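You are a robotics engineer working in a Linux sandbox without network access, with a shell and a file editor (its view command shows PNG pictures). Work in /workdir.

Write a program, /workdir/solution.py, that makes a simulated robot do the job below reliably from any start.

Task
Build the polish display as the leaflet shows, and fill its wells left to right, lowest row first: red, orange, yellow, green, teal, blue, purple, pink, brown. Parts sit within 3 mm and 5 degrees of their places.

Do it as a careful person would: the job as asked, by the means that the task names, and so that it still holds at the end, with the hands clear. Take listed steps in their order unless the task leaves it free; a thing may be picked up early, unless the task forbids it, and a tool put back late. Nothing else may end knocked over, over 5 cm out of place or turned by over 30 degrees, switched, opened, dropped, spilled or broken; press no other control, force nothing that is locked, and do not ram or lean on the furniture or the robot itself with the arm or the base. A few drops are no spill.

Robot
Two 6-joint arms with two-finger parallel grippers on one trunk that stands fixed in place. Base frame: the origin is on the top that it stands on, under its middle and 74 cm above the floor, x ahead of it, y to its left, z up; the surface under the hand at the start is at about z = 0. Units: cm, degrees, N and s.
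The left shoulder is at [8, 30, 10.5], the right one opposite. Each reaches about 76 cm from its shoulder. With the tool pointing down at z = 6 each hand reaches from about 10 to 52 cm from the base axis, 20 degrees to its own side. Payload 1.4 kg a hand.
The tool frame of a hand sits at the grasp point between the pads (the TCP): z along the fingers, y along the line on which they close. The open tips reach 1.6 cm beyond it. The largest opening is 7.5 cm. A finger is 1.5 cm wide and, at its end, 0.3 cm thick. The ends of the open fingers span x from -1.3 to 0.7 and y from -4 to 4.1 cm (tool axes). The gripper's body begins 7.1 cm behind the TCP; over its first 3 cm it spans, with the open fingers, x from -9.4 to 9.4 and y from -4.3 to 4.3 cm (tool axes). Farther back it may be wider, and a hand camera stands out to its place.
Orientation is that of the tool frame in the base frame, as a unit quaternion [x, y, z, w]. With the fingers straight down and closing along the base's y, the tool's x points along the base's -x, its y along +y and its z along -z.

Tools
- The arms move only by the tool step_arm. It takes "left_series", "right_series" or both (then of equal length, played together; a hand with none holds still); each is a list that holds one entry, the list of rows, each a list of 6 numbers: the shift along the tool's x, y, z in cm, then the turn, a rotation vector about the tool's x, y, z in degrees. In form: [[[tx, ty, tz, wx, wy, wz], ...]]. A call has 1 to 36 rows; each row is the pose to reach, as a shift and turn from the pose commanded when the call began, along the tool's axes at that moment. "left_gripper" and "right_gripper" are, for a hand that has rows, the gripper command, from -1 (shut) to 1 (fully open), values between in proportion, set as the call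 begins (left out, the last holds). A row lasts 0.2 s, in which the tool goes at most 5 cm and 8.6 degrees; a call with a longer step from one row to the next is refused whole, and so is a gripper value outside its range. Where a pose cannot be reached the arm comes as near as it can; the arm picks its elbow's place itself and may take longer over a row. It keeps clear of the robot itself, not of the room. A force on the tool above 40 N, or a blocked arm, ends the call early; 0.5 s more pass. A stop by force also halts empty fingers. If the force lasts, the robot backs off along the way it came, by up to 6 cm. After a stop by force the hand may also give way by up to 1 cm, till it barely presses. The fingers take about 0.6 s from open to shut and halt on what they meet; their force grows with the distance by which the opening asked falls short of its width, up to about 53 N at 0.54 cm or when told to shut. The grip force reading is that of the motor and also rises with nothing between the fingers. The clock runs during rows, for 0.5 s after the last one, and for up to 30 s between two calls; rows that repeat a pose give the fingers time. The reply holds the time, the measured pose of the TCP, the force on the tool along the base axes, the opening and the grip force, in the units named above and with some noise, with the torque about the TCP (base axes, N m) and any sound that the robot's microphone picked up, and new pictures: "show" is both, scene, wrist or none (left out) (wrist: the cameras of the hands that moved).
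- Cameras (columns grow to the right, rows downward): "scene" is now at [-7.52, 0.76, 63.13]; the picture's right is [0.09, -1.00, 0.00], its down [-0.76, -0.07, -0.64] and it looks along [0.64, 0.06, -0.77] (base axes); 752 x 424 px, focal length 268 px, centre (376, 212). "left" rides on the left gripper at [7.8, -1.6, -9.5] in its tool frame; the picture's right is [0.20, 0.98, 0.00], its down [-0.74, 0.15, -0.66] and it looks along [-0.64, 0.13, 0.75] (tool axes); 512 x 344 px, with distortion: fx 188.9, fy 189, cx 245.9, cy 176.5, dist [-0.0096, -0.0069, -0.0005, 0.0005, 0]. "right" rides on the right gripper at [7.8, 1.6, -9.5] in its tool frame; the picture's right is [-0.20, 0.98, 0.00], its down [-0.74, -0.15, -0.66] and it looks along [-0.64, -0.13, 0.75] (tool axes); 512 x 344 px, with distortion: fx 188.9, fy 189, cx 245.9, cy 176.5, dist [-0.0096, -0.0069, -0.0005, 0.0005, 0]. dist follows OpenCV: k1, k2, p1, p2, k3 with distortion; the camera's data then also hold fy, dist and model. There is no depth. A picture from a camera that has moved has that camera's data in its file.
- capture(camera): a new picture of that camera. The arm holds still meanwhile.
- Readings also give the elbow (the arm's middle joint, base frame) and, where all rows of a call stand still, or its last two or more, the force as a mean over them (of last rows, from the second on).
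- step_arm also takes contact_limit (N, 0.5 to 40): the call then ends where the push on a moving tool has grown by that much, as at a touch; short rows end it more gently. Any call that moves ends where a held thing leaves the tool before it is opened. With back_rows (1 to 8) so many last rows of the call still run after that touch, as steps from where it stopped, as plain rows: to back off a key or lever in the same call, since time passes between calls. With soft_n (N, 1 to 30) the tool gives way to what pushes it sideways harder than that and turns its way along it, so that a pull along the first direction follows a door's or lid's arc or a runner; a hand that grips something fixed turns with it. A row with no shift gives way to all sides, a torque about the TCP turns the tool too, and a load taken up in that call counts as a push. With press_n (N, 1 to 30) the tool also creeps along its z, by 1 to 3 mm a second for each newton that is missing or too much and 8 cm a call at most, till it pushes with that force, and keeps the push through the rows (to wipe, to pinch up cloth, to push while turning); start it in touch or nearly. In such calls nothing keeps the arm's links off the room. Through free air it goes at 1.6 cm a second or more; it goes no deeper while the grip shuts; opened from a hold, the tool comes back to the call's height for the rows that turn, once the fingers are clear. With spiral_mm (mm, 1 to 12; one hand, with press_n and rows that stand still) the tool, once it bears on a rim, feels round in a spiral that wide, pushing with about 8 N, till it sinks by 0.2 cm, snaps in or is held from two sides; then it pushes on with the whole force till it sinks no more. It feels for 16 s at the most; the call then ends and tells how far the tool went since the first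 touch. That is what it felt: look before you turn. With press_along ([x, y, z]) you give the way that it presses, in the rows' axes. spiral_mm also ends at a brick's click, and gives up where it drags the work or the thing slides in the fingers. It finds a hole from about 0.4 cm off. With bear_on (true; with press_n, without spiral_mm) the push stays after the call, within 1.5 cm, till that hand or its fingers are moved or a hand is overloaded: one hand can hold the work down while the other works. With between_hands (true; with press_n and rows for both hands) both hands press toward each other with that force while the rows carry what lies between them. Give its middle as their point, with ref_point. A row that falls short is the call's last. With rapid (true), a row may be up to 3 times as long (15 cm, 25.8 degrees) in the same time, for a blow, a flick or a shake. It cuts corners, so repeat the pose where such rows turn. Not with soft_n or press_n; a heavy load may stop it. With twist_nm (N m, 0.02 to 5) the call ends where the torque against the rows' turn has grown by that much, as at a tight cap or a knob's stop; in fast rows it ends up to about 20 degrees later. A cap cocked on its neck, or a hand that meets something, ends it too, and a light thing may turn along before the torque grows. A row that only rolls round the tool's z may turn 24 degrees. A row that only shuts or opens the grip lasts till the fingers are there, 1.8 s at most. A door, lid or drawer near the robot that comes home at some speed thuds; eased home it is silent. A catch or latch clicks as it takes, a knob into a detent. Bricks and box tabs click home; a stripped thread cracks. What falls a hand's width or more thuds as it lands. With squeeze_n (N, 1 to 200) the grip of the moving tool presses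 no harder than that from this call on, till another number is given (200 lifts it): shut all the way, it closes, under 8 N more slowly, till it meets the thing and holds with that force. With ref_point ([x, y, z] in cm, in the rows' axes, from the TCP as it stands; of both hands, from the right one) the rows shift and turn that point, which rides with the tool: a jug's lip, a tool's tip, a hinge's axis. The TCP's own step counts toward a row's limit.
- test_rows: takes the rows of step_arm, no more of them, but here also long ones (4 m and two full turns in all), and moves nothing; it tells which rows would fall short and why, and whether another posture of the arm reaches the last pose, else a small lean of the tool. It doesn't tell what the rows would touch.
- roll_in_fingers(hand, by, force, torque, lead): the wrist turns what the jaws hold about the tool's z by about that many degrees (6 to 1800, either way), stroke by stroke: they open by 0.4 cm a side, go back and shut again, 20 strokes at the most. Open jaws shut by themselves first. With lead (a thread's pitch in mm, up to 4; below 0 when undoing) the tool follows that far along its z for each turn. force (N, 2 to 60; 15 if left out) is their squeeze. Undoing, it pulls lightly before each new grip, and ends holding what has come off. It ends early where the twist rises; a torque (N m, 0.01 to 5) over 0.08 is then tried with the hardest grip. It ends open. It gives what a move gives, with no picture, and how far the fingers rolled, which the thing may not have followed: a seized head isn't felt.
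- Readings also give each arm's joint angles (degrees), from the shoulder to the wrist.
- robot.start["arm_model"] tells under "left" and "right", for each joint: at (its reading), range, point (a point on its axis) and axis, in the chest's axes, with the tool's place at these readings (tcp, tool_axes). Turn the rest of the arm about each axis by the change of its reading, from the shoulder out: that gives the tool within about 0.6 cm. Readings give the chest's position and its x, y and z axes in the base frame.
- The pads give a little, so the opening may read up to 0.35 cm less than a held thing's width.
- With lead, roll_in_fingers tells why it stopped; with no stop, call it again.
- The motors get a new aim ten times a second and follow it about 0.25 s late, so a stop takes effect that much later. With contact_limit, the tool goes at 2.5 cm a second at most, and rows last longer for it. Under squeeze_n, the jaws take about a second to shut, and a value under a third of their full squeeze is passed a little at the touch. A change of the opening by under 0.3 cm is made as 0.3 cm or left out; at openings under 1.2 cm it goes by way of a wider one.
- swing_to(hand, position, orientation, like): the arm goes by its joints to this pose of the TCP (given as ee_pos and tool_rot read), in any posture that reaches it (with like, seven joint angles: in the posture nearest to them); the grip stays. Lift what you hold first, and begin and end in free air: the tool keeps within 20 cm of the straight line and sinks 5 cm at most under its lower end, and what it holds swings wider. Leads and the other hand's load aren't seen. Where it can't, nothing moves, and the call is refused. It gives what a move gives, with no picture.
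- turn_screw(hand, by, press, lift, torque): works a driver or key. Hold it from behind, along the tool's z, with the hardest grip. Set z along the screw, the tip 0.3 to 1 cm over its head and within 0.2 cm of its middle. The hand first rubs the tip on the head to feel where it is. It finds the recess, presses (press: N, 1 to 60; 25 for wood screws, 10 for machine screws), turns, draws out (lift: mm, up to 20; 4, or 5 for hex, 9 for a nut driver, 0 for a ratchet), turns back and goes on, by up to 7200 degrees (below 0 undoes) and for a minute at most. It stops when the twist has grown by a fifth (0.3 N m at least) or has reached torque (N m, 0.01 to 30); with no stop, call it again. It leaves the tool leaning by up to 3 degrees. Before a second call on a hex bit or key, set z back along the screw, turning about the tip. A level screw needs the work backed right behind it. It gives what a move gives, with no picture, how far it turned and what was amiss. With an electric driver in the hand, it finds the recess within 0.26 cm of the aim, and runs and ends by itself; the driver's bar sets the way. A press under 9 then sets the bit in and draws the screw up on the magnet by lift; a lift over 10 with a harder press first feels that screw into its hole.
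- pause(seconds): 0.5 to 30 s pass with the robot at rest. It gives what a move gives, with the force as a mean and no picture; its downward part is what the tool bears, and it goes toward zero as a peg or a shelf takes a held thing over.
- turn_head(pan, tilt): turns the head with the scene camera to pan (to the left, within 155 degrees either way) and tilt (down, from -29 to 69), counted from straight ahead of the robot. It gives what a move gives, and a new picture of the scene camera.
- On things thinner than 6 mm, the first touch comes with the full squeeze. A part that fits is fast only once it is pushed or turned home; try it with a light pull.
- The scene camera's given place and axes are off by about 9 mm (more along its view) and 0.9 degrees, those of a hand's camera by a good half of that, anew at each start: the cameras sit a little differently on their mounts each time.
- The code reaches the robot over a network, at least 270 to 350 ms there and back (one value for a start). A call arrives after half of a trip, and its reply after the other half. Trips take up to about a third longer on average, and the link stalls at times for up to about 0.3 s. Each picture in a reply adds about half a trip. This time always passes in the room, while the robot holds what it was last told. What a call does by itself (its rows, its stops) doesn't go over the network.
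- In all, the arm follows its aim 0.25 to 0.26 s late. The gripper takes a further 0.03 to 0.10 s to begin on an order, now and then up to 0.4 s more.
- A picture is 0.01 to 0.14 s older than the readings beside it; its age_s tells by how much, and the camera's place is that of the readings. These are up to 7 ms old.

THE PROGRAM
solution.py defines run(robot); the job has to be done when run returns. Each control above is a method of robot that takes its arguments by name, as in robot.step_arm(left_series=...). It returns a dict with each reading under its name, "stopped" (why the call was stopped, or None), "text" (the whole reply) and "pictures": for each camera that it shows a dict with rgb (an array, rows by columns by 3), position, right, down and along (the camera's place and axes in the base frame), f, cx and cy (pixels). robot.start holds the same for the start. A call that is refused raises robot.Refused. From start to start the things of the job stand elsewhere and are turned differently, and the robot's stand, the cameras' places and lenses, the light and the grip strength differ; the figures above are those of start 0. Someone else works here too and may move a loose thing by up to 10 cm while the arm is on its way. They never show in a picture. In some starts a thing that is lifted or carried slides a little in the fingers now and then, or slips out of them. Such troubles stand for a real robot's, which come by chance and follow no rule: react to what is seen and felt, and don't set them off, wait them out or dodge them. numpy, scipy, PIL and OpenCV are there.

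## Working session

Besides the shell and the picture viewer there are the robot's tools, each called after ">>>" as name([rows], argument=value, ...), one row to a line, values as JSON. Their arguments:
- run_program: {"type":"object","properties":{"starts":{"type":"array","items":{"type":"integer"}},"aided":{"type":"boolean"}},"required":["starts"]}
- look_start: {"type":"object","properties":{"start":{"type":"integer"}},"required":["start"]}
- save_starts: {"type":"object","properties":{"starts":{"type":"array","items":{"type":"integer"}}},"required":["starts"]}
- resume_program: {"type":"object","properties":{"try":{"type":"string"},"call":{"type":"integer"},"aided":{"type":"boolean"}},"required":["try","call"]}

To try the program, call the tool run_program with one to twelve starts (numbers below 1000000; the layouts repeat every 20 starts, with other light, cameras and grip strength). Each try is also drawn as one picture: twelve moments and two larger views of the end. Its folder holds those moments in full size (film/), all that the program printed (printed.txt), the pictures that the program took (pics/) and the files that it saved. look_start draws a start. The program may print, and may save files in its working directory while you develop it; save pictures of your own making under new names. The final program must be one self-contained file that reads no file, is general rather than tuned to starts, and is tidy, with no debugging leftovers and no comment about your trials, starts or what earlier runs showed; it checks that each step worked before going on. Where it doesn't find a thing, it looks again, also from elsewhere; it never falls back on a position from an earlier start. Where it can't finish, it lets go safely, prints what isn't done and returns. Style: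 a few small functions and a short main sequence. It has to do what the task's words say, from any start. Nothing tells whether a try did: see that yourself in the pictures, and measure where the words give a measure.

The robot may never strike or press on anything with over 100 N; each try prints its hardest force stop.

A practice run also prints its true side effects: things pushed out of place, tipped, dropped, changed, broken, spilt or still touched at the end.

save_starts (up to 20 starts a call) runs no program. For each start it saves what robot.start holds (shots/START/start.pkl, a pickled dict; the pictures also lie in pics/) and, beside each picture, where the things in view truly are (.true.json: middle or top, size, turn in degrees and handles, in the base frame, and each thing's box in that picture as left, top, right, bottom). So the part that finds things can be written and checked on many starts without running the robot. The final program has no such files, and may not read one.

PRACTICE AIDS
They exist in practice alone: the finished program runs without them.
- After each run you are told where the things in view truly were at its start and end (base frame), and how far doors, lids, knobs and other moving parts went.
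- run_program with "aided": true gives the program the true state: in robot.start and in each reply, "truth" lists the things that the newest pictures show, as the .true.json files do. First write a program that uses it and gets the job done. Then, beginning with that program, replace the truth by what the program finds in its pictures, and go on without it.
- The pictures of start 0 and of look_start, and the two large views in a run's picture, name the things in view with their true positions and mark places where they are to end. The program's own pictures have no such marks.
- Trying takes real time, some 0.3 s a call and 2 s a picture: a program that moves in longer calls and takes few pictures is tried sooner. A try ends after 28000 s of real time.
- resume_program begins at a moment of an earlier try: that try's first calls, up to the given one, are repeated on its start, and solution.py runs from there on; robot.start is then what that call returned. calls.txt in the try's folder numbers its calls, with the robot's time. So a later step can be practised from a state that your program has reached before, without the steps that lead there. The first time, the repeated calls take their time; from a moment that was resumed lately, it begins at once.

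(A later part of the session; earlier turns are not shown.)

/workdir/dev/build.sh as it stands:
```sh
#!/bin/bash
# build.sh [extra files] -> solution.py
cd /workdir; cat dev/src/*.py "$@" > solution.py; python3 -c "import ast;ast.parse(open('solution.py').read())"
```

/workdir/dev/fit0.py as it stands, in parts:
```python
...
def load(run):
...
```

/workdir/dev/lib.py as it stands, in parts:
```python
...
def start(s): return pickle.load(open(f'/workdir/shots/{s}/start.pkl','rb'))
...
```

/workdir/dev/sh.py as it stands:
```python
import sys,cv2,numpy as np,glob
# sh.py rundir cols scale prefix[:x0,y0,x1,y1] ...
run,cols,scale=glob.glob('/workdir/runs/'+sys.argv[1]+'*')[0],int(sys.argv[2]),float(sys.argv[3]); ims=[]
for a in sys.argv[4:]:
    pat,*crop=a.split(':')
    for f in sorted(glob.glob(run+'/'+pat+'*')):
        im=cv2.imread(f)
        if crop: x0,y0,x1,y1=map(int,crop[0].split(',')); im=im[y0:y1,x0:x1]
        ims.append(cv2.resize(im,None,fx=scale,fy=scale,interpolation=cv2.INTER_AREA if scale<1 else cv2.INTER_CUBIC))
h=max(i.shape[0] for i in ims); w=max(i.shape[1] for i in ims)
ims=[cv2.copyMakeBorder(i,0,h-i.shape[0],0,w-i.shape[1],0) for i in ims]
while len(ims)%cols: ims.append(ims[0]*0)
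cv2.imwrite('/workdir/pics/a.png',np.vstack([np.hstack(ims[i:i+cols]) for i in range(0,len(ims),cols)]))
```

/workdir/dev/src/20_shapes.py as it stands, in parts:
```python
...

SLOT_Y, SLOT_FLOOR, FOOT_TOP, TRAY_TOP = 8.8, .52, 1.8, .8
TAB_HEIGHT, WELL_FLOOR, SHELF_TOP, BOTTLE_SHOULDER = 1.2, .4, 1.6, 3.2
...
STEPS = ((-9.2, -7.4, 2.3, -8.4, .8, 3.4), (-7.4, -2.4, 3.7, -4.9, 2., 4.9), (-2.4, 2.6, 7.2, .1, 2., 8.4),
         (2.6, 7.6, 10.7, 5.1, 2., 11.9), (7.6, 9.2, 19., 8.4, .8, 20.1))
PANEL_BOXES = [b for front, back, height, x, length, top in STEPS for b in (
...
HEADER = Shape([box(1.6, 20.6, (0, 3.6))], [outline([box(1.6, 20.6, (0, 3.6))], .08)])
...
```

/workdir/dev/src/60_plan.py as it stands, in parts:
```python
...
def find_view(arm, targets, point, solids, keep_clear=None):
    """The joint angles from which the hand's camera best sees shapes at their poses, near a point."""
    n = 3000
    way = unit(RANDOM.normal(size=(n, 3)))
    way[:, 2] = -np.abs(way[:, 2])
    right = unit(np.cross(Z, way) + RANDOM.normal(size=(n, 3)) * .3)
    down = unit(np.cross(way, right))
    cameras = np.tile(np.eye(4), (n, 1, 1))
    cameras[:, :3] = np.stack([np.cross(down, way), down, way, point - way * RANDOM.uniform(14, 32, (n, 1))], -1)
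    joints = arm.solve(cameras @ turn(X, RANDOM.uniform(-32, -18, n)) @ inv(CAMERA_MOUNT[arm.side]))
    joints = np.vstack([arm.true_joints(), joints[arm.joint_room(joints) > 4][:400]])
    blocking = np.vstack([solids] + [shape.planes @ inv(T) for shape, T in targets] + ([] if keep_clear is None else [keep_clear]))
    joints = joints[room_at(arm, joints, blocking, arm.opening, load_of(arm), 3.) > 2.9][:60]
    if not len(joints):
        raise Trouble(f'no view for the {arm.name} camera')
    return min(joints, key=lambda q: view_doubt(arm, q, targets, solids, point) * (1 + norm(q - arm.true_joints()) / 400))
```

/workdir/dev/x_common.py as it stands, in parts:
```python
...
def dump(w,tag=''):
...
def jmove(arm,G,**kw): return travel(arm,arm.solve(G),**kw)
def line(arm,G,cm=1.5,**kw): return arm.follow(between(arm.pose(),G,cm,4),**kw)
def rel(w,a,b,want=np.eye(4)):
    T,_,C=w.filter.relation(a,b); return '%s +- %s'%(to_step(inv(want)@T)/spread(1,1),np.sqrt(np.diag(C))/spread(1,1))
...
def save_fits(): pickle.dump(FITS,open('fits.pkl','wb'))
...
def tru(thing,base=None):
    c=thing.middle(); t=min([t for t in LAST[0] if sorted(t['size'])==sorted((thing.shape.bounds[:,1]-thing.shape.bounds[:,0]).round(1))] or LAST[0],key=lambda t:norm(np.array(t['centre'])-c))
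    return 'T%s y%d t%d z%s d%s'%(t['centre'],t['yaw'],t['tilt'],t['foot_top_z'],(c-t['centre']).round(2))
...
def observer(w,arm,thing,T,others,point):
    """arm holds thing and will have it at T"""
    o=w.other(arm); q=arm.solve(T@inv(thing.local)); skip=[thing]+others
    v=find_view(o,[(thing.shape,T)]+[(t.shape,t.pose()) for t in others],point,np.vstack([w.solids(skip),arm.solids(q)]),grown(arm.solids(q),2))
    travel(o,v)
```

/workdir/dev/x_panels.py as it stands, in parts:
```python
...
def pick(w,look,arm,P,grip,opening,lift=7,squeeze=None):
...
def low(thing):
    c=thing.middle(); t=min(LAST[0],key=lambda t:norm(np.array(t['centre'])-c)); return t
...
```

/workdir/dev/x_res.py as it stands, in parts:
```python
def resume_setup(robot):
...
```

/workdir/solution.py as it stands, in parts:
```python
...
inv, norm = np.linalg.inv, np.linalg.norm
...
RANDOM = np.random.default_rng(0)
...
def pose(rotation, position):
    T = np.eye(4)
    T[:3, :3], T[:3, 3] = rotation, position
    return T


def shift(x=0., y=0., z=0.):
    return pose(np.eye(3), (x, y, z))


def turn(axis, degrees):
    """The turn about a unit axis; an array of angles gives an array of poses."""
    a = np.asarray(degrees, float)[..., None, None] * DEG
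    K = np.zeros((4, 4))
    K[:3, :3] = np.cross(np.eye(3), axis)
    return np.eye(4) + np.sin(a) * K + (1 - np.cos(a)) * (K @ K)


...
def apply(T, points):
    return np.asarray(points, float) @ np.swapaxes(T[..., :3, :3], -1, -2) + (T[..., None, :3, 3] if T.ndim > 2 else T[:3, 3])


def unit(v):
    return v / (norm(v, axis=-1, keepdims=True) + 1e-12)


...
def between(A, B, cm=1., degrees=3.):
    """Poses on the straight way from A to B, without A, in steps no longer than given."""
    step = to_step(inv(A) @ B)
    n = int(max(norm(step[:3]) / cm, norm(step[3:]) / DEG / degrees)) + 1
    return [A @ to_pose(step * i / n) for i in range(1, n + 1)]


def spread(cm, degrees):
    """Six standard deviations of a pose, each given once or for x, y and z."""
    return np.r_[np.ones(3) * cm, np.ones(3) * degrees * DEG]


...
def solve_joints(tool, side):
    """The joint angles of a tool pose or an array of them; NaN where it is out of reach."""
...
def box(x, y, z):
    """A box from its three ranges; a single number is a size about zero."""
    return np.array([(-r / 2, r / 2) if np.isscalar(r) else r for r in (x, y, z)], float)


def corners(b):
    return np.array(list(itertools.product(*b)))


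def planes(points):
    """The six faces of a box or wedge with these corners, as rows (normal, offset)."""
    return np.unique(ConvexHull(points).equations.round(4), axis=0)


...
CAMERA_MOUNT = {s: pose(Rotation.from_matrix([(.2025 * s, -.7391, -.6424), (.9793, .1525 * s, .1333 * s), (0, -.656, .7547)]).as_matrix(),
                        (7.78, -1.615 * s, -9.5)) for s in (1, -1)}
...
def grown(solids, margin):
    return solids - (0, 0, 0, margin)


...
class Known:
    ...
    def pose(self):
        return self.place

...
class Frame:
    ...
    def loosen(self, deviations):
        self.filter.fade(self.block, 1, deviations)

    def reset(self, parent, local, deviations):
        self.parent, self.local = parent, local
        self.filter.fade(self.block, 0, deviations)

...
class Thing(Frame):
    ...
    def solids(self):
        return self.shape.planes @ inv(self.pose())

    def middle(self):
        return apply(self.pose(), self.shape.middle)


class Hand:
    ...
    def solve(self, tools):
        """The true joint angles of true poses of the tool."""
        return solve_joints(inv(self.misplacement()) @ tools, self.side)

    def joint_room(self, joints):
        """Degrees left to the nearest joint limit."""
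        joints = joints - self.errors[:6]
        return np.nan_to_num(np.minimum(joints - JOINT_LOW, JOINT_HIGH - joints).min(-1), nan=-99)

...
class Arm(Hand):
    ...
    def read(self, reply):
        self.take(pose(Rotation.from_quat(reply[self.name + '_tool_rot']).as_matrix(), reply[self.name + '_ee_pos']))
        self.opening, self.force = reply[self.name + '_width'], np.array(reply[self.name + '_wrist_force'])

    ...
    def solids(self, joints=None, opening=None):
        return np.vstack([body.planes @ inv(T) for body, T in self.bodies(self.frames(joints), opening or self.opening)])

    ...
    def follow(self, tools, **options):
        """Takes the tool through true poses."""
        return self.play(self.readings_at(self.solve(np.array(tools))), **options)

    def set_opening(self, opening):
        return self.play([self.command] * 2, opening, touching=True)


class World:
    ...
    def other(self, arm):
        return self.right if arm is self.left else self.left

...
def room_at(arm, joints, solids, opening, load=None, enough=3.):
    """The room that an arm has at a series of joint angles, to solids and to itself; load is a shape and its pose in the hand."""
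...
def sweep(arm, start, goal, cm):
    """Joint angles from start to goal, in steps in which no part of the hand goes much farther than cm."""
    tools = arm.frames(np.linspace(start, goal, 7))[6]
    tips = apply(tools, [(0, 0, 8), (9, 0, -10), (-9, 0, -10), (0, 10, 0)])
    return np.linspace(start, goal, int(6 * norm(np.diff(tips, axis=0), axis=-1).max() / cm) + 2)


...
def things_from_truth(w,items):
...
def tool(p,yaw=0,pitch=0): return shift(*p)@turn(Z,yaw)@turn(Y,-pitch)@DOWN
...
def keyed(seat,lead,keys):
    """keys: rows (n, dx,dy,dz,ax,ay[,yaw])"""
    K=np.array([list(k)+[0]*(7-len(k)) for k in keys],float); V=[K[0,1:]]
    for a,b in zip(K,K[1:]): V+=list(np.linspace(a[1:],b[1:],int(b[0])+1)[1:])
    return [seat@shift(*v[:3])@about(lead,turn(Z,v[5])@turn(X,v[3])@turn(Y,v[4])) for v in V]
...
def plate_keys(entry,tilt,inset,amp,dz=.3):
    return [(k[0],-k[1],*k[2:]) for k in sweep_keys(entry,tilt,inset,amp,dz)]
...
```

```bash
cd /workdir
tail -2 runs/016_start0/calls.txt; ls -la --time-style=full-iso runs/016_start0/solution.py runs/016_start0/film.png solution.py; cat dev/t12.py; grep -A3 '"marks"\|place' start0/pics/000_scene.json | head -20; python3 - <<'EOF'
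import json
d=json.load(open('/workdir/shots/0/pics/000_scene.true.json'))
print(type(d)); 
for t in (d if isinstance(d,list) else d.get('things',d)): print(t)
EOF
```

```text
470 936.8 s step_arm
471 938.0 s step_arm
-rw-r--r-- 1 agent agent 1273331 1970-01-01 00:00:00.000000000 +0000 runs/016_start0/film.png
-rw-r--r-- 1 agent agent   54292 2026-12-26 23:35:34.858448656 +0000 runs/016_start0/solution.py
-rw-r--r-- 1 agent agent   54292 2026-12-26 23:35:31.144892219 +0000 solution.py
exec(open('/workdir/dev/lib.py').read())
def refine(files,names,shape,knots,fixed,mirror=(),minshare=.6):
    """knots: list of (axis,value); warp by linear interpolation"""
    n=len(knots)+1; H=np.zeros((n,n)); g=np.zeros(n); cnt=0; rs=[]
    for f in files:
      for data,name,tones,T,C,edges in pickle.load(open(f,'rb')):
        if name not in names: continue
        pic=Picture(data,None); fit=EdgeFit(pic,edges,tones,T,C*4+np.diag(spread(.1,.5)**2)); sc,I,v,step=fit.settle(np.zeros(6))
        if sc<minshare: continue
        px,nm,der=fit.lay(step); off,cl=fit.offsets(px,nm,2.5); J=np.einsum('ni,nij->nj',nm,der); K=np.zeros((len(px),n)); K[:,-1]=1
        for k,(ax,val) in enumerate(knots):
            c=fit.edges[:,ax]; across=np.abs(fit.edges[:,3+ax])<.5
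            if ax in mirror: K[:,k]=J[:,ax]*np.sign(c)*(np.abs(np.abs(c)-val)<.13)*across
            else: K[:,k]=J[:,ax]*(np.abs(c-val)<.05)*across
        w=cl/(1+(off/1.2)**2)**2/.5**2; P=inv(fit.covariance); S=inv(J.T@(J*w[:,None])+P); B=K.T@(J*w[:,None])
        H+=K.T@(K*w[:,None])-B@S@B.T; g+=K.T@(w*off)-B@S@(J.T@(w*off)); cnt+=1; rs.append(np.median(np.abs(off[cl>.3])))
    pr=np.array([1e6 if k in fixed else 10 for k in knots]+[1]); Cv=inv(H+np.diag(pr)); x=Cv@g
    print(cnt,'fits, median resid',np.median(rs).round(2),'inward bias px',x[-1].round(2))
    for k,d,s in zip(knots,x,np.sqrt(np.diag(Cv))): print('  ','xyz'[k[0]],k[1],'->',round(k[1]+d,3),'+-',round(s,3))
if __name__=='__main__':
    kn=[(ax,float(v)) for ax in (0,2) for v in np.unique(PANEL.boxes[:,ax].round(2))]+[(1,.4)]
    refine(sys.argv[1:],['panel'],PANEL,kn,[(0,-9.2),(0,9.2),(2,0.),(2,20.1),(1,.4)],mirror=(1,))
<class 'dict'>
{'name': 'marble display foot', 'centre': [34.3, 9.0, 0.9], 'size': [22.0, 20.0, 1.8], 'yaw': -90.0, 'tilt': 0, 'foot_top_z': [0.0, 1.8], 'box': [309, 205, 396, 271]}
{'name': 'stepped side panel', 'centre': [30.6, 47.5, 11.0], 'size': [0.8, 18.4, 20.1], 'yaw': -94.0, 'tilt': 0, 'foot_top_z': [0.9, 21.0]}
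{'name': 'stepped side panel', 'centre': [30.3, 42.1, 11.0], 'size': [0.8, 18.4, 20.1], 'yaw': -94.0, 'tilt': 0, 'foot_top_z': [0.9, 21.0], 'box': [230, 188, 249, 239]}
{'name': 'white display shelf', 'centre': [29.3, 27.0, 1.6], 'size': [20.6, 4.2, 1.6], 'yaw': -4.0, 'tilt': 0, 'foot_top_z': [0.8, 2.4], 'box': [264, 214, 307, 282]}
{'name': 'square red gel bottle', 'centre': [37.3, -24.2, 4.0], 'size': [2.6, 2.6, 6.4], 'yaw': -90.0, 'tilt': 0, 'foot_top_z': [0.8, 7.2], 'box': [468, 219, 482, 238]}
{'name': 'square orange gel bottle', 'centre': [30.6, -31.0, 4.0], 'size': [2.6, 2.6, 6.4], 'yaw': -173.0, 'tilt': 0, 'foot_top_z': [0.8, 7.2], 'box': [497, 241, 515, 261]}
{'name': 'square yellow gel bottle', 'centre': [49.8, -25.0, 4.0], 'size': [2.6, 2.6, 6.4], 'yaw': 151.0, 'tilt': 0, 'foot_top_z': [0.8, 7.2], 'box': [464, 186, 477, 206]}
{'name': 'white display shelf', 'centre': [37.3, -10.0, 1.6], 'size': [20.6, 4.2, 1.6], 'yaw': 0.0, 'tilt': 0, 'foot_top_z': [0.8, 2.4], 'box': [415, 201, 433, 263]}
{'name': 'square green gel bottle', 'centre': [39.4, -30.3, 4.0], 'size': [2.6, 2.6, 6.4], 'yaw': -123.0, 'tilt': 0, 'foot_top_z': [0.8, 7.2], 'box': [488, 214, 504, 234]}
{'name': 'square teal gel bottle', 'centre': [16.5, -13.1, 3.2], 'size': [2.6, 2.6, 6.4], 'yaw': -173.0, 'tilt': 0, 'foot_top_z': [0.0, 6.4], 'box': [433, 291, 448, 310]}
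{'name': 'square blue gel bottle', 'centre': [42.5, -24.2, 4.0], 'size': [2.6, 2.6, 6.4], 'yaw': -90.0, 'tilt': 0, 'foot_top_z': [0.8, 7.2], 'box': [465, 204, 479, 224]}
{'name': 'white display shelf', 'centre': [39.1, -17.8, 1.6], 'size': [20.6, 4.2, 1.6], 'yaw': 2.0, 'tilt': 0, 'foot_top_z': [0.8, 2.4], 'box': [438, 198, 464, 259]}
{'name': 'square purple gel bottle', 'centre': [53.3, -38.4, 1.3], 'size': [2.6, 2.6, 6.4], 'yaw': -118.0, 'tilt': 91, 'foot_top_z': [-0.2, 2.7], 'box': [503, 188, 516, 206]}
{'name': 'square pink gel bottle', 'centre': [32.1, -24.2, 4.0], 'size': [2.6, 2.6, 6.4], 'yaw': -90.0, 'tilt': 0, 'foot_top_z': [0.8, 7.2], 'box': [471, 234, 486, 254]}
{'name': 'square brown gel bottle', 'centre': [24.7, -20.2, 4.0], 'size': [2.6, 2.6, 6.4], 'yaw': 47.0, 'tilt': 0, 'foot_top_z': [0.8, 7.2], 'box': [458, 259, 475, 280]}
{'name': 'gold front rail', 'centre': [29.7, 32.5, 1.7], 'size': [20.6, 1.6, 1.8], 'yaw': -4.0, 'tilt': 0, 'foot_top_z': [0.8, 2.6], 'box': [247, 212, 284, 279]}
```

```bash
cd /workdir && sed -i 's/^STEPS = .*/STEPS = ((-9.2, -7.4, 2.1, -8.4, .8, 3.4), (-7.4, -2.4, 3.5, -4.9, 2., 4.8), (-2.4, 2.6, 7., .1, 2., 8.3),/; s/^         (2.6, 7.6, 10.7, 5.1, 2., 11.9), (7.6, 9.2, 19., 8.4, .8, 20.1))/         (2.6, 7.6, 10.5, 5.1, 2., 11.8), (7.6, 9.2, 18.8, 8.4, .8, 20.1))/; s/^SLOT_Y, SLOT_FLOOR, FOOT_TOP, TRAY_TOP = 8.8, .52/SLOT_Y, SLOT_FLOOR, FOOT_TOP, TRAY_TOP = 8.8, .5/' dev/src/20_shapes.py && grep -n "STEPS = " -A1 dev/src/20_shapes.py
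cat > dev/x7.py <<'EOF'
def show_under(w,look,arm,S):
    o=w.other(arm)
    jmove(arm,tool((30,8,30),-80,80)); T=S.pose()
    for d in ((0,0,0),):
        jmove(o,tool((22,-8,20),45,85)); look([o],[S],'under')
def run(robot):
    w,th,look=resume_setup(robot); L,R=w.arms; foot=th['foot'][0]; F=foot.pose(); panels=th['panel']
    sh=min(th['shelf'],key=lambda t:norm(t.middle()-(29.4,9,4.8)))
    H=Thing('header',HEADER,('pink',),w.ground,shift(30,37.1,.8)@turn(Z,86),spread((.2,.2,.03),(.1,.1,1))); w.things.append(H)
    for S,level,gz,op in ((th['rail'][0],0,2.55,2.8),(H,4,3.6,2.8)):
        pitch=15 if level==0 else 50
        grip=tool((0,0 if level==0 else 3,gz),-90,pitch)
        pick(w,look,L,S,grip,op,9); print('in hand',rel(w,L,S,grip),tru(S))
        def goal(T): return foot.pose()@T@inv(S.local)
        _,_,h,x,_,top=STEPS[level]; seat=shift(x,0,SLOT_FLOOR+h)
        show_under(w,look,L,S)
        observer(w,L,S,F@shift(z=3)@seat,[foot,sh]+panels,apply(F@seat,(0,0,1)))
        jmove(L,goal(shift(-1,0,4)@seat))
        V=[(-12,.6,0,.3),(-12,.6,.15,.3),(-12,.6,-.15,.3),(-18,.8,0,.4),(-8,.6,.1,.3),(-15,.6,0,.4)]
        for trial,(tilt,amp,ey,inset) in enumerate(V):
            S.loosen(spread(.15,(2,.5,.5))); w.look([L,R],[foot,S]+panels)
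            path=[shift(y=ey)@T for T in keyed(seat,(-.4,0,0),plate_keys(1.2,tilt,inset,amp))]
            for i in range(2):
                line(L,goal(path[0])); w.look([L,R],[foot,S]+panels)
            if trial==0: dump(w); print(rel(w,S,foot,path[0]))
            G=[goal(T) for T in path]; out=[]
            for a,b in ((1,5),(5,8),(8,14),(14,21),(21,25),(25,32)):
                r=L.follow(G[a:b],touching=True,show='wrist'); t=low(S); out.append('%.1f/%d(%s)'%(t['centre'][2]-S.shape.middle[2]-seat[2,3],t['tilt'],','.join('%.1f'%(low(p)['centre'][1]-apply(F,(0,np.sign(p.local[1,3])*8.8,0))[1]) for p in panels)))
            print(level,tilt,amp,ey,' '.join(out),low(S)['name'][:9],low(S)['foot_top_z'],'F',L.force,'read',(inv(G[-1])@L.pose())[:3,3])
            if trial<len(V)-1: L.follow(between(G[-1],shift(z=3.5)@G[-1],.5))
        L.set_opening(2.1); S.reset(foot,seat,spread(.1,1)); L.held=None
        line(L,L.pose()@shift(z=-10)); look([L,R],[foot,S]+panels,'free'); print(rel(w,S,foot,seat),tru(S))
    save_fits()
EOF
dev/build.sh dev/x_common.py dev/x_panels.py dev/x_res.py dev/x7.py; python3 - <<'EOF'
exec(open('/workdir/solution.py').read())
for G,s in ((tool((30,8,30),-80,80),1),(tool((22,-8,20),45,85),-1),(shift(34.3+8.4,9,19.3)@tool((0,3,3.6),-90,50),1)): print(solve_joints(G,s))
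EOF
```

```text
83:STEPS = ((-9.2, -7.4, 2.1, -8.4, .8, 3.4), (-7.4, -2.4, 3.5, -4.9, 2., 4.8), (-2.4, 2.6, 7., .1, 2., 8.3),
84-         (2.6, 7.6, 10.5, 5.1, 2., 11.8), (7.6, 9.2, 18.8, 8.4, .8, 20.1))
[-17.26 -25.18  12.62 -56.39 -61.1  -18.62]
[ 66.67 -60.28  53.59 -77.94 -21.58  -1.98]
[-12.42  22.96 -44.63   7.3  -48.43 -71.09]
```

>>> resume_program(try="016_start0", call=471, aided=true)

```text
start 0: the program crashed; ended at 974 s after 16 calls; force stops 0; side effects: riser rail is still touched; picture: runs/017_start0/film.png
truly, at the start (base frame, cm): marble display foot middle [34.3, 9.0, 0.9], turned -90.0 degrees; stepped side panel middle [30.6, 47.5, 11.0], turned -94.0 degrees; stepped side panel middle [30.3, 42.1, 11.0], turned -94.0 degrees; white display shelf middle [29.3, 27.0, 1.6], turned -4.0 degrees; square red gel bottle middle [37.3, -24.2, 4.0], turned -90.0 degrees; square orange gel bottle middle [30.6, -31.0, 4.0], turned -173.0 degrees; square yellow gel bottle middle [49.8, -25.0, 4.0], turned 151.0 degrees; white display shelf middle [37.3, -10.0, 1.6], turned 0.0 degrees; square green gel bottle middle [39.4, -30.3, 4.0], turned -123.0 degrees; square teal gel bottle middle [16.5, -13.1, 3.2], turned -173.0 degrees; square blue gel bottle middle [42.5, -24.2, 4.0], turned -90.0 degrees; white display shelf middle [39.1, -17.8, 1.6], turned 2.0 degrees; square purple gel bottle middle [53.3, -38.4, 1.3], turned -118.0 degrees; square pink gel bottle middle [32.1, -24.2, 4.0], turned -90.0 degrees; square brown gel bottle middle [24.7, -20.2, 4.0], turned 47.0 degrees; gold front rail middle [29.7, 32.5, 1.7], turned -4.0 degrees
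truly, at the end (base frame, cm): marble display foot middle [34.3, 9.0, 0.9], turned -90.0 degrees; stepped side panel middle [34.3, 0.2, 10.6], turned -90.0 degrees; stepped side panel middle [34.3, 17.8, 10.6], turned -90.0 degrees; white display shelf middle [29.4, 9.0, 4.8], turned -90.0 degrees; square yellow gel bottle middle [49.8, -25.0, 4.0], turned 151.0 degrees; white display shelf middle [37.3, -10.0, 1.6], turned 0.0 degrees; square green gel bottle middle [39.4, -30.3, 4.0], turned -123.0 degrees; square teal gel bottle middle [16.5, -13.1, 3.2], turned -173.0 degrees; white display shelf middle [39.1, -17.8, 1.6], turned 2.0 degrees; square purple gel bottle middle [53.3, -38.4, 1.3], turned -118.0 degrees; square brown gel bottle middle [24.7, -20.2, 4.0], turned 47.0 degrees; gold front rail middle [30.2, 6.7, 29.0], turned -78.0 degrees; pink header sign middle [30.0, 37.1, 2.6], turned -4.0 degrees; right polish display parts board middle [37.3, -20.2, 0.4], turned -90.0 degrees; polish display leaflet middle [62.4, 7.4, 13.3], turned -93.0 degrees; left polish display parts board middle [29.9, 36.7, 1.3], turned -94.0 degrees
[np.float64(0.9), np.float64(0.98)]
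pre 0.6064072857288979
in hand [ 0.03 -0.    0.12  0.06  0.36 -0.32] +- [0.19 0.06 0.11 1.16 0.64 0.39] T[29.7, 32.5, 10.6] y-4 t0 z[9.6, 11.5] d[0.07 0.07 0.06]
0 under rail 0.90
Traceback (most recent call last):
  File "solution.py", line 1052, in run
    observer(w,L,S,F@shift(z=3)@seat,[foot,sh]+panels,apply(F@seat,(0,0,1)))
    ~~~~~~~~^^^^^^^^^^^^^^^^^^^^^^^^^^^^^^^^^^^^^^^^^^^^^^^^^^^^^^^^^^^^^^^^
  File "solution.py", line 978, in observer
    v=find_view(o,[(thing.shape,T)]+[(t.shape,t.pose()) for t in others],point,np.vstack([w.solids(skip),arm.solids(q)]),grown(arm.solids(q),2))
  File "solution.py", line 885, in find_view
    raise Trouble(f'no view for the {arm.name} camera')
<run_path>.Trouble: no view for the right camera
```

```bash
cd /workdir; cat runs/017_start0/printed.txt | head -20; ls runs/017_start0
```

```text
[np.float64(0.9), np.float64(0.98)]
pre 0.6064072857288979
in hand [ 0.03 -0.    0.12  0.06  0.36 -0.32] +- [0.19 0.06 0.11 1.16 0.64 0.39] T[29.7, 32.5, 10.6] y-4 t0 z[9.6, 11.5] d[0.07 0.07 0.06]
0 under rail 0.90
Traceback (most recent call last):
  File "solution.py", line 1052, in run
    observer(w,L,S,F@shift(z=3)@seat,[foot,sh]+panels,apply(F@seat,(0,0,1)))
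    ~~~~~~~~^^^^^^^^^^^^^^^^^^^^^^^^^^^^^^^^^^^^^^^^^^^^^^^^^^^^^^^^^^^^^^^^
  File "solution.py", line 978, in observer
    v=find_view(o,[(thing.shape,T)]+[(t.shape,t.pose()) for t in others],point,np.vstack([w.solids(skip),arm.solids(q)]),grown(arm.solids(q),2))
  File "solution.py", line 885, in find_view
    raise Trouble(f'no view for the {arm.name} camera')
<run_path>.Trouble: no view for the right camera
calls.txt
d000_right_under.jpg
film
film.png
pics
printed.txt
solution.py
```

View /workdir/runs/017_start0/d000_right_under.jpg

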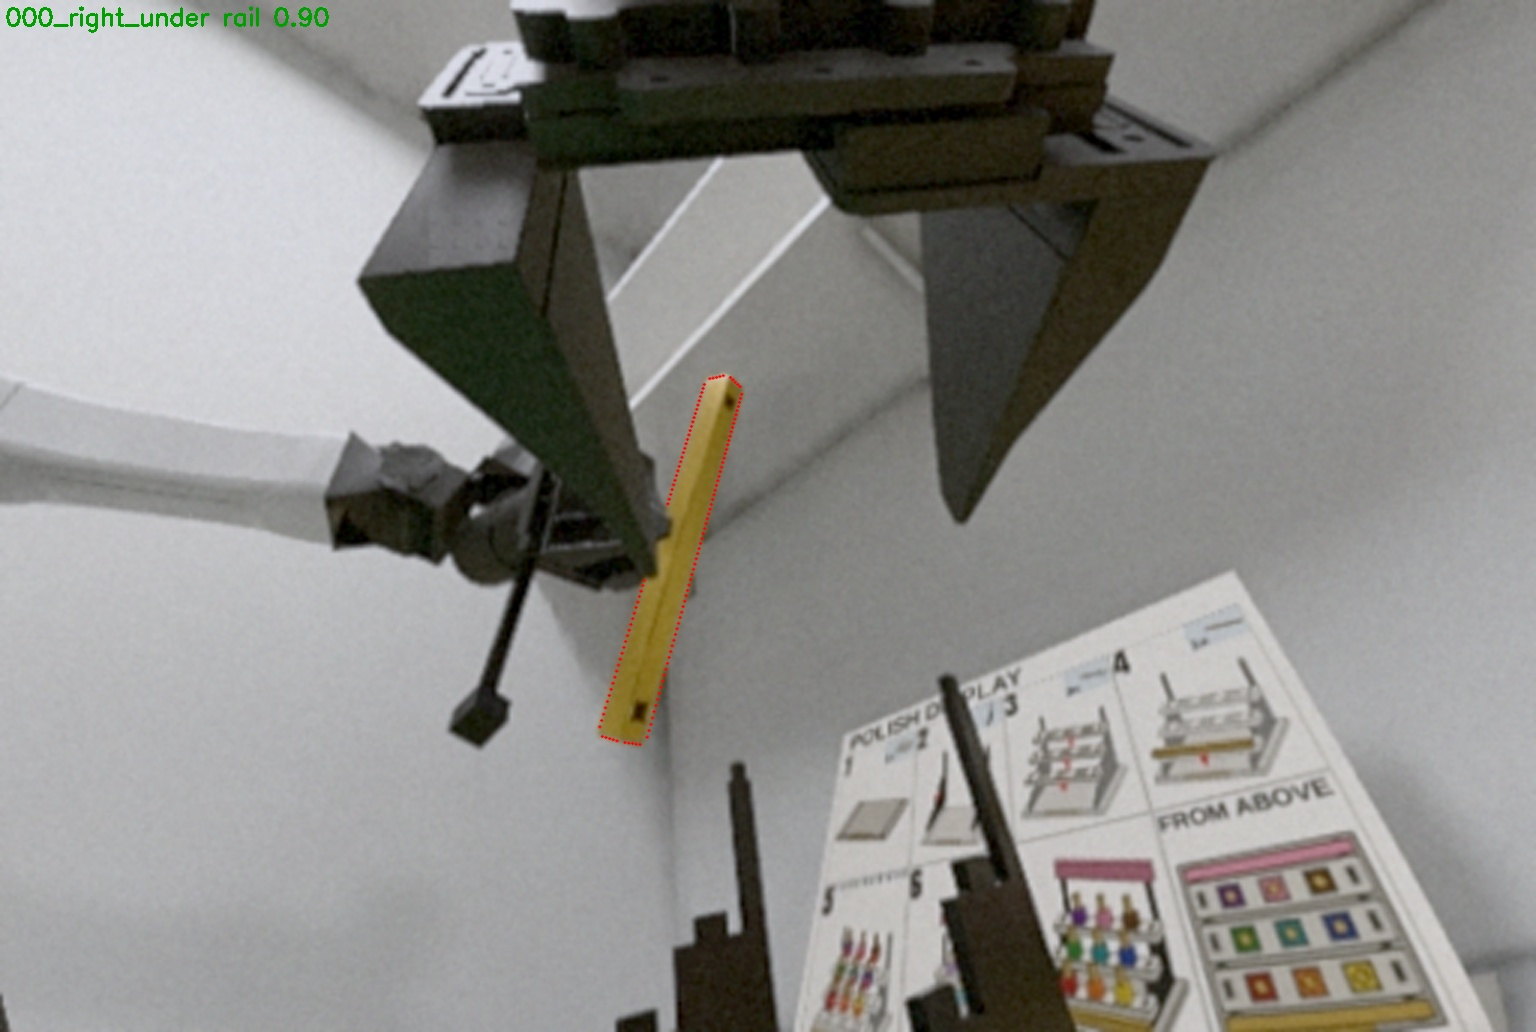

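```bash
cd /workdir && python3 - <<'EOF'
exec(open('/workdir/solution.py').read())
for z in (0,3): print(solve_joints(shift(34.3-8.4,9,2.6+z)@tool((0,0,2.55),-90,15),1))
EOF
```

```text
[-46.46   2.86  13.85 -27.69 -10.27 -42.55]
[-46.46   1.34   8.42 -20.75 -10.27 -42.55]
```

```bash
cd /workdir && cat dev/lib.py && cat > dev/t15.py <<'EOF'
exec(open('/workdir/solution.py').read())
import json
class Rb: start=pickle.load(open('/workdir/shots/0/start.pkl','rb'))
w=World(Rb); th=things_from_truth(w,json.load(open('/workdir/shots/0/pics/000_scene.true.json'))['things']); L,R=w.arms
w.furniture.append(planes(apply(shift(54,9,0)@turn(Y,37),corners(box((0,1),44,(0,30))))))
F=th['foot'][0].pose(); seat=shift(-8.4,0,2.6); q=L.solve(F@shift(z=3)@seat@tool((0,0,2.55),-90,15))
import types
arm=R; point=apply(F@seat,(0,0,1)); n=3000
way = unit(RANDOM.normal(size=(n, 3))); way[:, 2] = -np.abs(way[:, 2])
right = unit(np.cross(Z, way) + RANDOM.normal(size=(n, 3)) * .3); down = unit(np.cross(way, right))
cameras = np.tile(np.eye(4), (n, 1, 1))
cameras[:, :3] = np.stack([np.cross(down, way), down, way, point - way * RANDOM.uniform(14, 32, (n, 1))], -1)
joints = arm.solve(cameras @ turn(X, RANDOM.uniform(-32, -18, n)) @ inv(CAMERA_MOUNT[arm.side]))
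joints=joints[arm.joint_room(joints)>4]; print(len(joints))
for nm,s in (('world',w.solids()),('arm',L.solids(q)),('arm2',grown(L.solids(q),2))): print(nm,(room_at(arm,joints,s,7.5)>2.9).sum())
EOF
python3 dev/t15.py
```

```text
import glob,pickle,json,sys,os,time
for _f in sorted(glob.glob('/workdir/dev/src/*.py')): exec(compile(open(_f).read(),_f,'exec'))
np.set_printoptions(precision=2,suppress=True,linewidth=170)
def start(s): return pickle.load(open(f'/workdir/shots/{s}/start.pkl','rb'))
def truth(s):
    T={}
    for c in ['scene','left','right']:
        for t in json.load(open(f'/workdir/shots/{s}/pics/000_{c}.true.json'))['things']: T[(t['name'],tuple(t['centre']))]=t
    return list(T.values())
def canvas(rgb,k=3,gamma=.7): return cv2.resize((255*(np.clip(rgb[...,::-1],0,255)/255.)**gamma).astype(np.uint8),None,fx=k,fy=k,interpolation=cv2.INTER_CUBIC)
def dots(im,px,k=3,col=(0,0,255),r=1):
    for p in px: cv2.circle(im,tuple(int(round(v*16)) for v in (p+.5)*k-.5),int(r*16),col,-1,cv2.LINE_AA,4)
def cam_pose(p): return pose(Rotation.from_matrix(np.c_[p['right'],p['down'],p['along']]).as_matrix(),p['position'])
def tool_pose(r,side): return pose(Rotation.from_quat(r[side+'_tool_rot']).as_matrix(),r[side+'_ee_pos'])
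def grid(ims,cols,out='/workdir/pics/a.png'):
    h=max(i.shape[0] for i in ims); w=max(i.shape[1] for i in ims)
    ims=[cv2.copyMakeBorder(i,0,h-i.shape[0],0,w-i.shape[1],0) for i in ims]
    while len(ims)%cols: ims.append(ims[0]*0)
    cv2.imwrite(out,np.vstack([np.hstack(ims[i:i+cols]) for i in range(0,len(ims),cols)]))
911
world 534
arm 106
arm2 28
```

```bash
cd /workdir && cat >> dev/t15.py <<'EOF'
S=L.solids(q); print(q,S.shape)
for i in range(len(S)): print(i,(room_at(arm,joints,S[i:i+1],7.5)>2.9).sum(),end='; ')
print((room_at(arm,joints,S[:1]+[0,0,0,1000],7.5)>2.9).sum())
EOF
python3 dev/t15.py
```

```text
911
world 534
arm 106
arm2 28
[-46.46   1.34   8.42 -20.75 -10.27 -42.55] (14, 6, 4)
0 603; 1 459; 2 472; 3 456; 4 218; 5 225; 6 192; 7 846; 8 602; 9 895; 10 873; 11 495; 12 310; 13 297; 909
```

```bash
cd /workdir && python3 - <<'EOF'
s=open('/workdir/dev/src/60_plan.py').read()
s=s.replace("RANDOM.uniform(14, 32, (n, 1))","RANDOM.uniform(15, 42, (n, 1))").replace("joints[arm.joint_room(joints) > 4][:400]","joints[arm.joint_room(joints) > 4]")
open('/workdir/dev/src/60_plan.py','w').write(s)
s=open('/workdir/dev/x7.py').read()
s=s.replace("        show_under(w,look,L,S)\n","        if level: show_under(w,look,L,S)\n")
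open('/workdir/dev/x7.py','w').write(s)
EOF
dev/build.sh dev/x_common.py dev/x_panels.py dev/x_res.py dev/x7.py
```

```text
(no output)
```

>>> resume_program(try="016_start0", call=471, aided=true)

```text
start 0: the program crashed; ended at 1148 s after 104 calls; force stops 0; side effects: none; picture: runs/018_start0/film.png
truly, at the start (base frame, cm): marble display foot middle [34.3, 9.0, 0.9], turned -90.0 degrees; stepped side panel middle [30.6, 47.5, 11.0], turned -94.0 degrees; stepped side panel middle [30.3, 42.1, 11.0], turned -94.0 degrees; white display shelf middle [29.3, 27.0, 1.6], turned -4.0 degrees; square red gel bottle middle [37.3, -24.2, 4.0], turned -90.0 degrees; square orange gel bottle middle [30.6, -31.0, 4.0], turned -173.0 degrees; square yellow gel bottle middle [49.8, -25.0, 4.0], turned 151.0 degrees; white display shelf middle [37.3, -10.0, 1.6], turned 0.0 degrees; square green gel bottle middle [39.4, -30.3, 4.0], turned -123.0 degrees; square teal gel bottle middle [16.5, -13.1, 3.2], turned -173.0 degrees; square blue gel bottle middle [42.5, -24.2, 4.0], turned -90.0 degrees; white display shelf middle [39.1, -17.8, 1.6], turned 2.0 degrees; square purple gel bottle middle [53.3, -38.4, 1.3], turned -118.0 degrees; square pink gel bottle middle [32.1, -24.2, 4.0], turned -90.0 degrees; square brown gel bottle middle [24.7, -20.2, 4.0], turned 47.0 degrees; gold front rail middle [29.7, 32.5, 1.7], turned -4.0 degrees
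truly, at the end (base frame, cm): marble display foot middle [34.3, 9.0, 0.9], turned -90.0 degrees; stepped side panel middle [34.3, 0.2, 10.6], turned -90.0 degrees; stepped side panel middle [34.3, 17.8, 10.6], turned -90.0 degrees; white display shelf middle [29.5, 9.0, 4.8], turned -90.0 degrees; square yellow gel bottle middle [49.8, -25.0, 4.0], turned 151.0 degrees; white display shelf middle [37.3, -10.0, 1.6], turned 0.0 degrees; square green gel bottle middle [39.4, -30.3, 4.0], turned -123.0 degrees; square teal gel bottle middle [16.5, -13.1, 3.2], turned -173.0 degrees; white display shelf middle [39.1, -17.8, 1.6], turned 2.0 degrees; square purple gel bottle middle [53.3, -38.4, 1.3], turned -118.0 degrees; square brown gel bottle middle [24.7, -20.2, 4.0], turned 47.0 degrees; gold front rail middle [25.5, 9.0, 4.0], turned -87.0 degrees; pink header sign middle [30.0, 37.1, 2.6], turned -4.0 degrees; right polish display parts board middle [37.3, -20.2, 0.4], turned -90.0 degrees; polish display leaflet middle [62.4, 7.4, 13.3], turned -93.0 degrees; left polish display parts board middle [29.9, 36.7, 1.3], turned -94.0 degrees
2.4  4.7  8. ] read [-0.32  0.01 -0.2 ]
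0 -12 0.6 0.15 1.6/11(-0.0,-0.0) 1.5/10(-0.0,-0.0) 1.5/11(-0.2,-0.0) 1.3/11(-0.0,-0.0) 1.1/10(-0.0,-0.0) 0.5/4(-0.3,-0.1) gold fron [2.5, 5.5] F [1.5 0.1 5.9] read [-0.31  0.08 -0.19]
0 -12 0.6 -0.15 1.5/9(-0.0,-0.0) 1.3/9(-0.0,-0.0) 1.4/9(-0.3,-0.1) 1.3/9(-0.0,-0.0) 1.2/8(-0.3,-0.1) 0.5/4(-0.0,-0.0) gold fron [2.5, 5.5] F [ 2.6 -1.3  7.4] read [-0.02  0.   -0.29]
0 -18 0.8 0 1.4/14(-0.0,-0.0) 1.3/14(-0.0,-0.0) 1.4/14(-0.2,-0.0) 1.2/14(-0.0,-0.0) 1.0/13(-0.0,-0.0) 0.6/4(-0.0,-0.0) gold fron [2.8, 5.4] F [ 2.  -1.4  8.2] read [-0.08  0.03 -0.41]
0 -8 0.6 0.1 1.5/5(-0.0,-0.0) 1.4/5(-0.0,-0.0) 1.4/5(-0.3,-0.1) 1.3/5(-0.1,-0.0) 1.2/3(-0.3,-0.1) 0.6/4(-0.0,-0.0) gold fron [2.7, 5.4] F [ 1.  -2.3  7.7] read [-0.06  0.05 -0.37]
0 -15 0.6 0 1.2/10(-0.0,-0.0) 1.2/10(-0.0,-0.0) 1.3/11(-0.3,-0.2) 1.1/11(-0.2,-0.0) 0.9/10(-0.1,-0.0) 0.6/4(-0.0,-0.0) gold fron [2.9, 5.4] F [ 0.9 -2.8 17.2] read [-0.01  0.06 -0.58]
1 free foot 0.86 rail 0.62 panel 0.86 panel 0.89
[-0.25 -0.    0.   -0.11 -0.83  2.07] +- [0.05 0.1  0.1  0.94 0.96 0.38] T[25.5, 9.0, 4.0] y-87 t3 z[2.5, 5.5] d[ 0.12 -0.03 -0.5 ]
pre 0.9756237093468396
in hand [ -1.97  -0.35 -10.99   1.88  -3.4    3.95] +- [0.41 0.42 0.21 1.43 1.43 1.45] T[34.3, 17.8, 10.6] y-90 t0 z[0.5, 20.6] d[-4.29 19.48  0.98]
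2 under header 0.00
Traceback (most recent call last):
  File "solution.py", line 1053, in run
    jmove(L,goal(shift(-1,0,4)@seat))
    ~~~~~^^^^^^^^^^^^^^^^^^^^^^^^^^^^
  File "solution.py", line 931, in jmove
    def jmove(arm,G,**kw): return travel(arm,arm.solve(G),**kw)
                                  ~~~~~~^^^^^^^^^^^^^^^^^^^^^^^
  File "solution.py", line 838, in travel
    route = find_route(arm, goal, widest, 2.5) or find_route(arm, goal, widest, 1.2)
            ~~~~~~~~~~^^^^^^^^^^^^^^^^^^^^^^^^
  File "solution.py", line 816, in find_route
    if is_free(start, goal):
       ~~~~~~~^^^^^^^^^^^^^
  File "solution.py", line 807, in is_free
    joints = sweep(arm, a, b, 1.6)
  File "solution.py", line 797, in sweep
    return np.linspace(start, goal, int(6 * norm(np.diff(tips, axis=0), axis=-1).max() / cm) + 2)
                                    ~~~^^^^^^^^^^^^^^^^^^^^^^^^^^^^^^^^^^^^^^^^^^^^^^^^^^^^^
ValueError: cannot convert float NaN to integer
```

```bash
cd /workdir; cat runs/018_start0/printed.txt | head -8; ls runs/018_start0
```

```text
[np.float64(0.89), np.float64(0.98)]
pre 0.6290903059236448
in hand [ 0.03 -0.    0.09 -0.14 -0.04 -0.23] +- [0.19 0.06 0.11 1.16 0.63 0.39] T[29.7, 32.5, 10.5] y-4 t0 z[9.6, 11.4] d[0.06 0.1  0.14]
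[-0.05 -0.01 -0.05 -0.09  0.46  0.04] +- [0.02 0.12 0.07 0.42 0.65 0.14]
0 -12 0.6 0 1.2/12(-0.0,-0.0) 1.1/12(-0.0,-0.0) 1.2/13(-0.2,-0.1) 0.9/13(-0.0,-0.0) 0.7/12(-0.1,-0.0) 0.2/1(-0.2,-0.1) gold fron [2.6, 4.8] F [-2.4  4.7  8. ] read [-0.32  0.01 -0.2 ]
0 -12 0.6 0.15 1.6/11(-0.0,-0.0) 1.5/10(-0.0,-0.0) 1.5/11(-0.2,-0.0) 1.3/11(-0.0,-0.0) 1.1/10(-0.0,-0.0) 0.5/4(-0.3,-0.1) gold fron [2.5, 5.5] F [1.5 0.1 5.9] read [-0.31  0.08 -0.19]
0 -12 0.6 -0.15 1.5/9(-0.0,-0.0) 1.3/9(-0.0,-0.0) 1.4/9(-0.3,-0.1) 1.3/9(-0.0,-0.0) 1.2/8(-0.3,-0.1) 0.5/4(-0.0,-0.0) gold fron [2.5, 5.5] F [ 2.6 -1.3  7.4] read [-0.02  0.   -0.29]
0 -18 0.8 0 1.4/14(-0.0,-0.0) 1.3/14(-0.0,-0.0) 1.4/14(-0.2,-0.0) 1.2/14(-0.0,-0.0) 1.0/13(-0.0,-0.0) 0.6/4(-0.0,-0.0) gold fron [2.8, 5.4] F [ 2.  -1.4  8.2] read [-0.08  0.03 -0.41]
calls.txt
d000_left_.jpg
d000_right_.jpg
d001_left_free.jpg
d001_right_free.jpg
d002_right_under.jpg
film
film.png
pics
printed.txt
solution.py
```

```bash
cd /workdir && python3 dev/sh.py 018 2 0.6 d000_left d000_right d001_left d001_right
```

```text
(no output)
```

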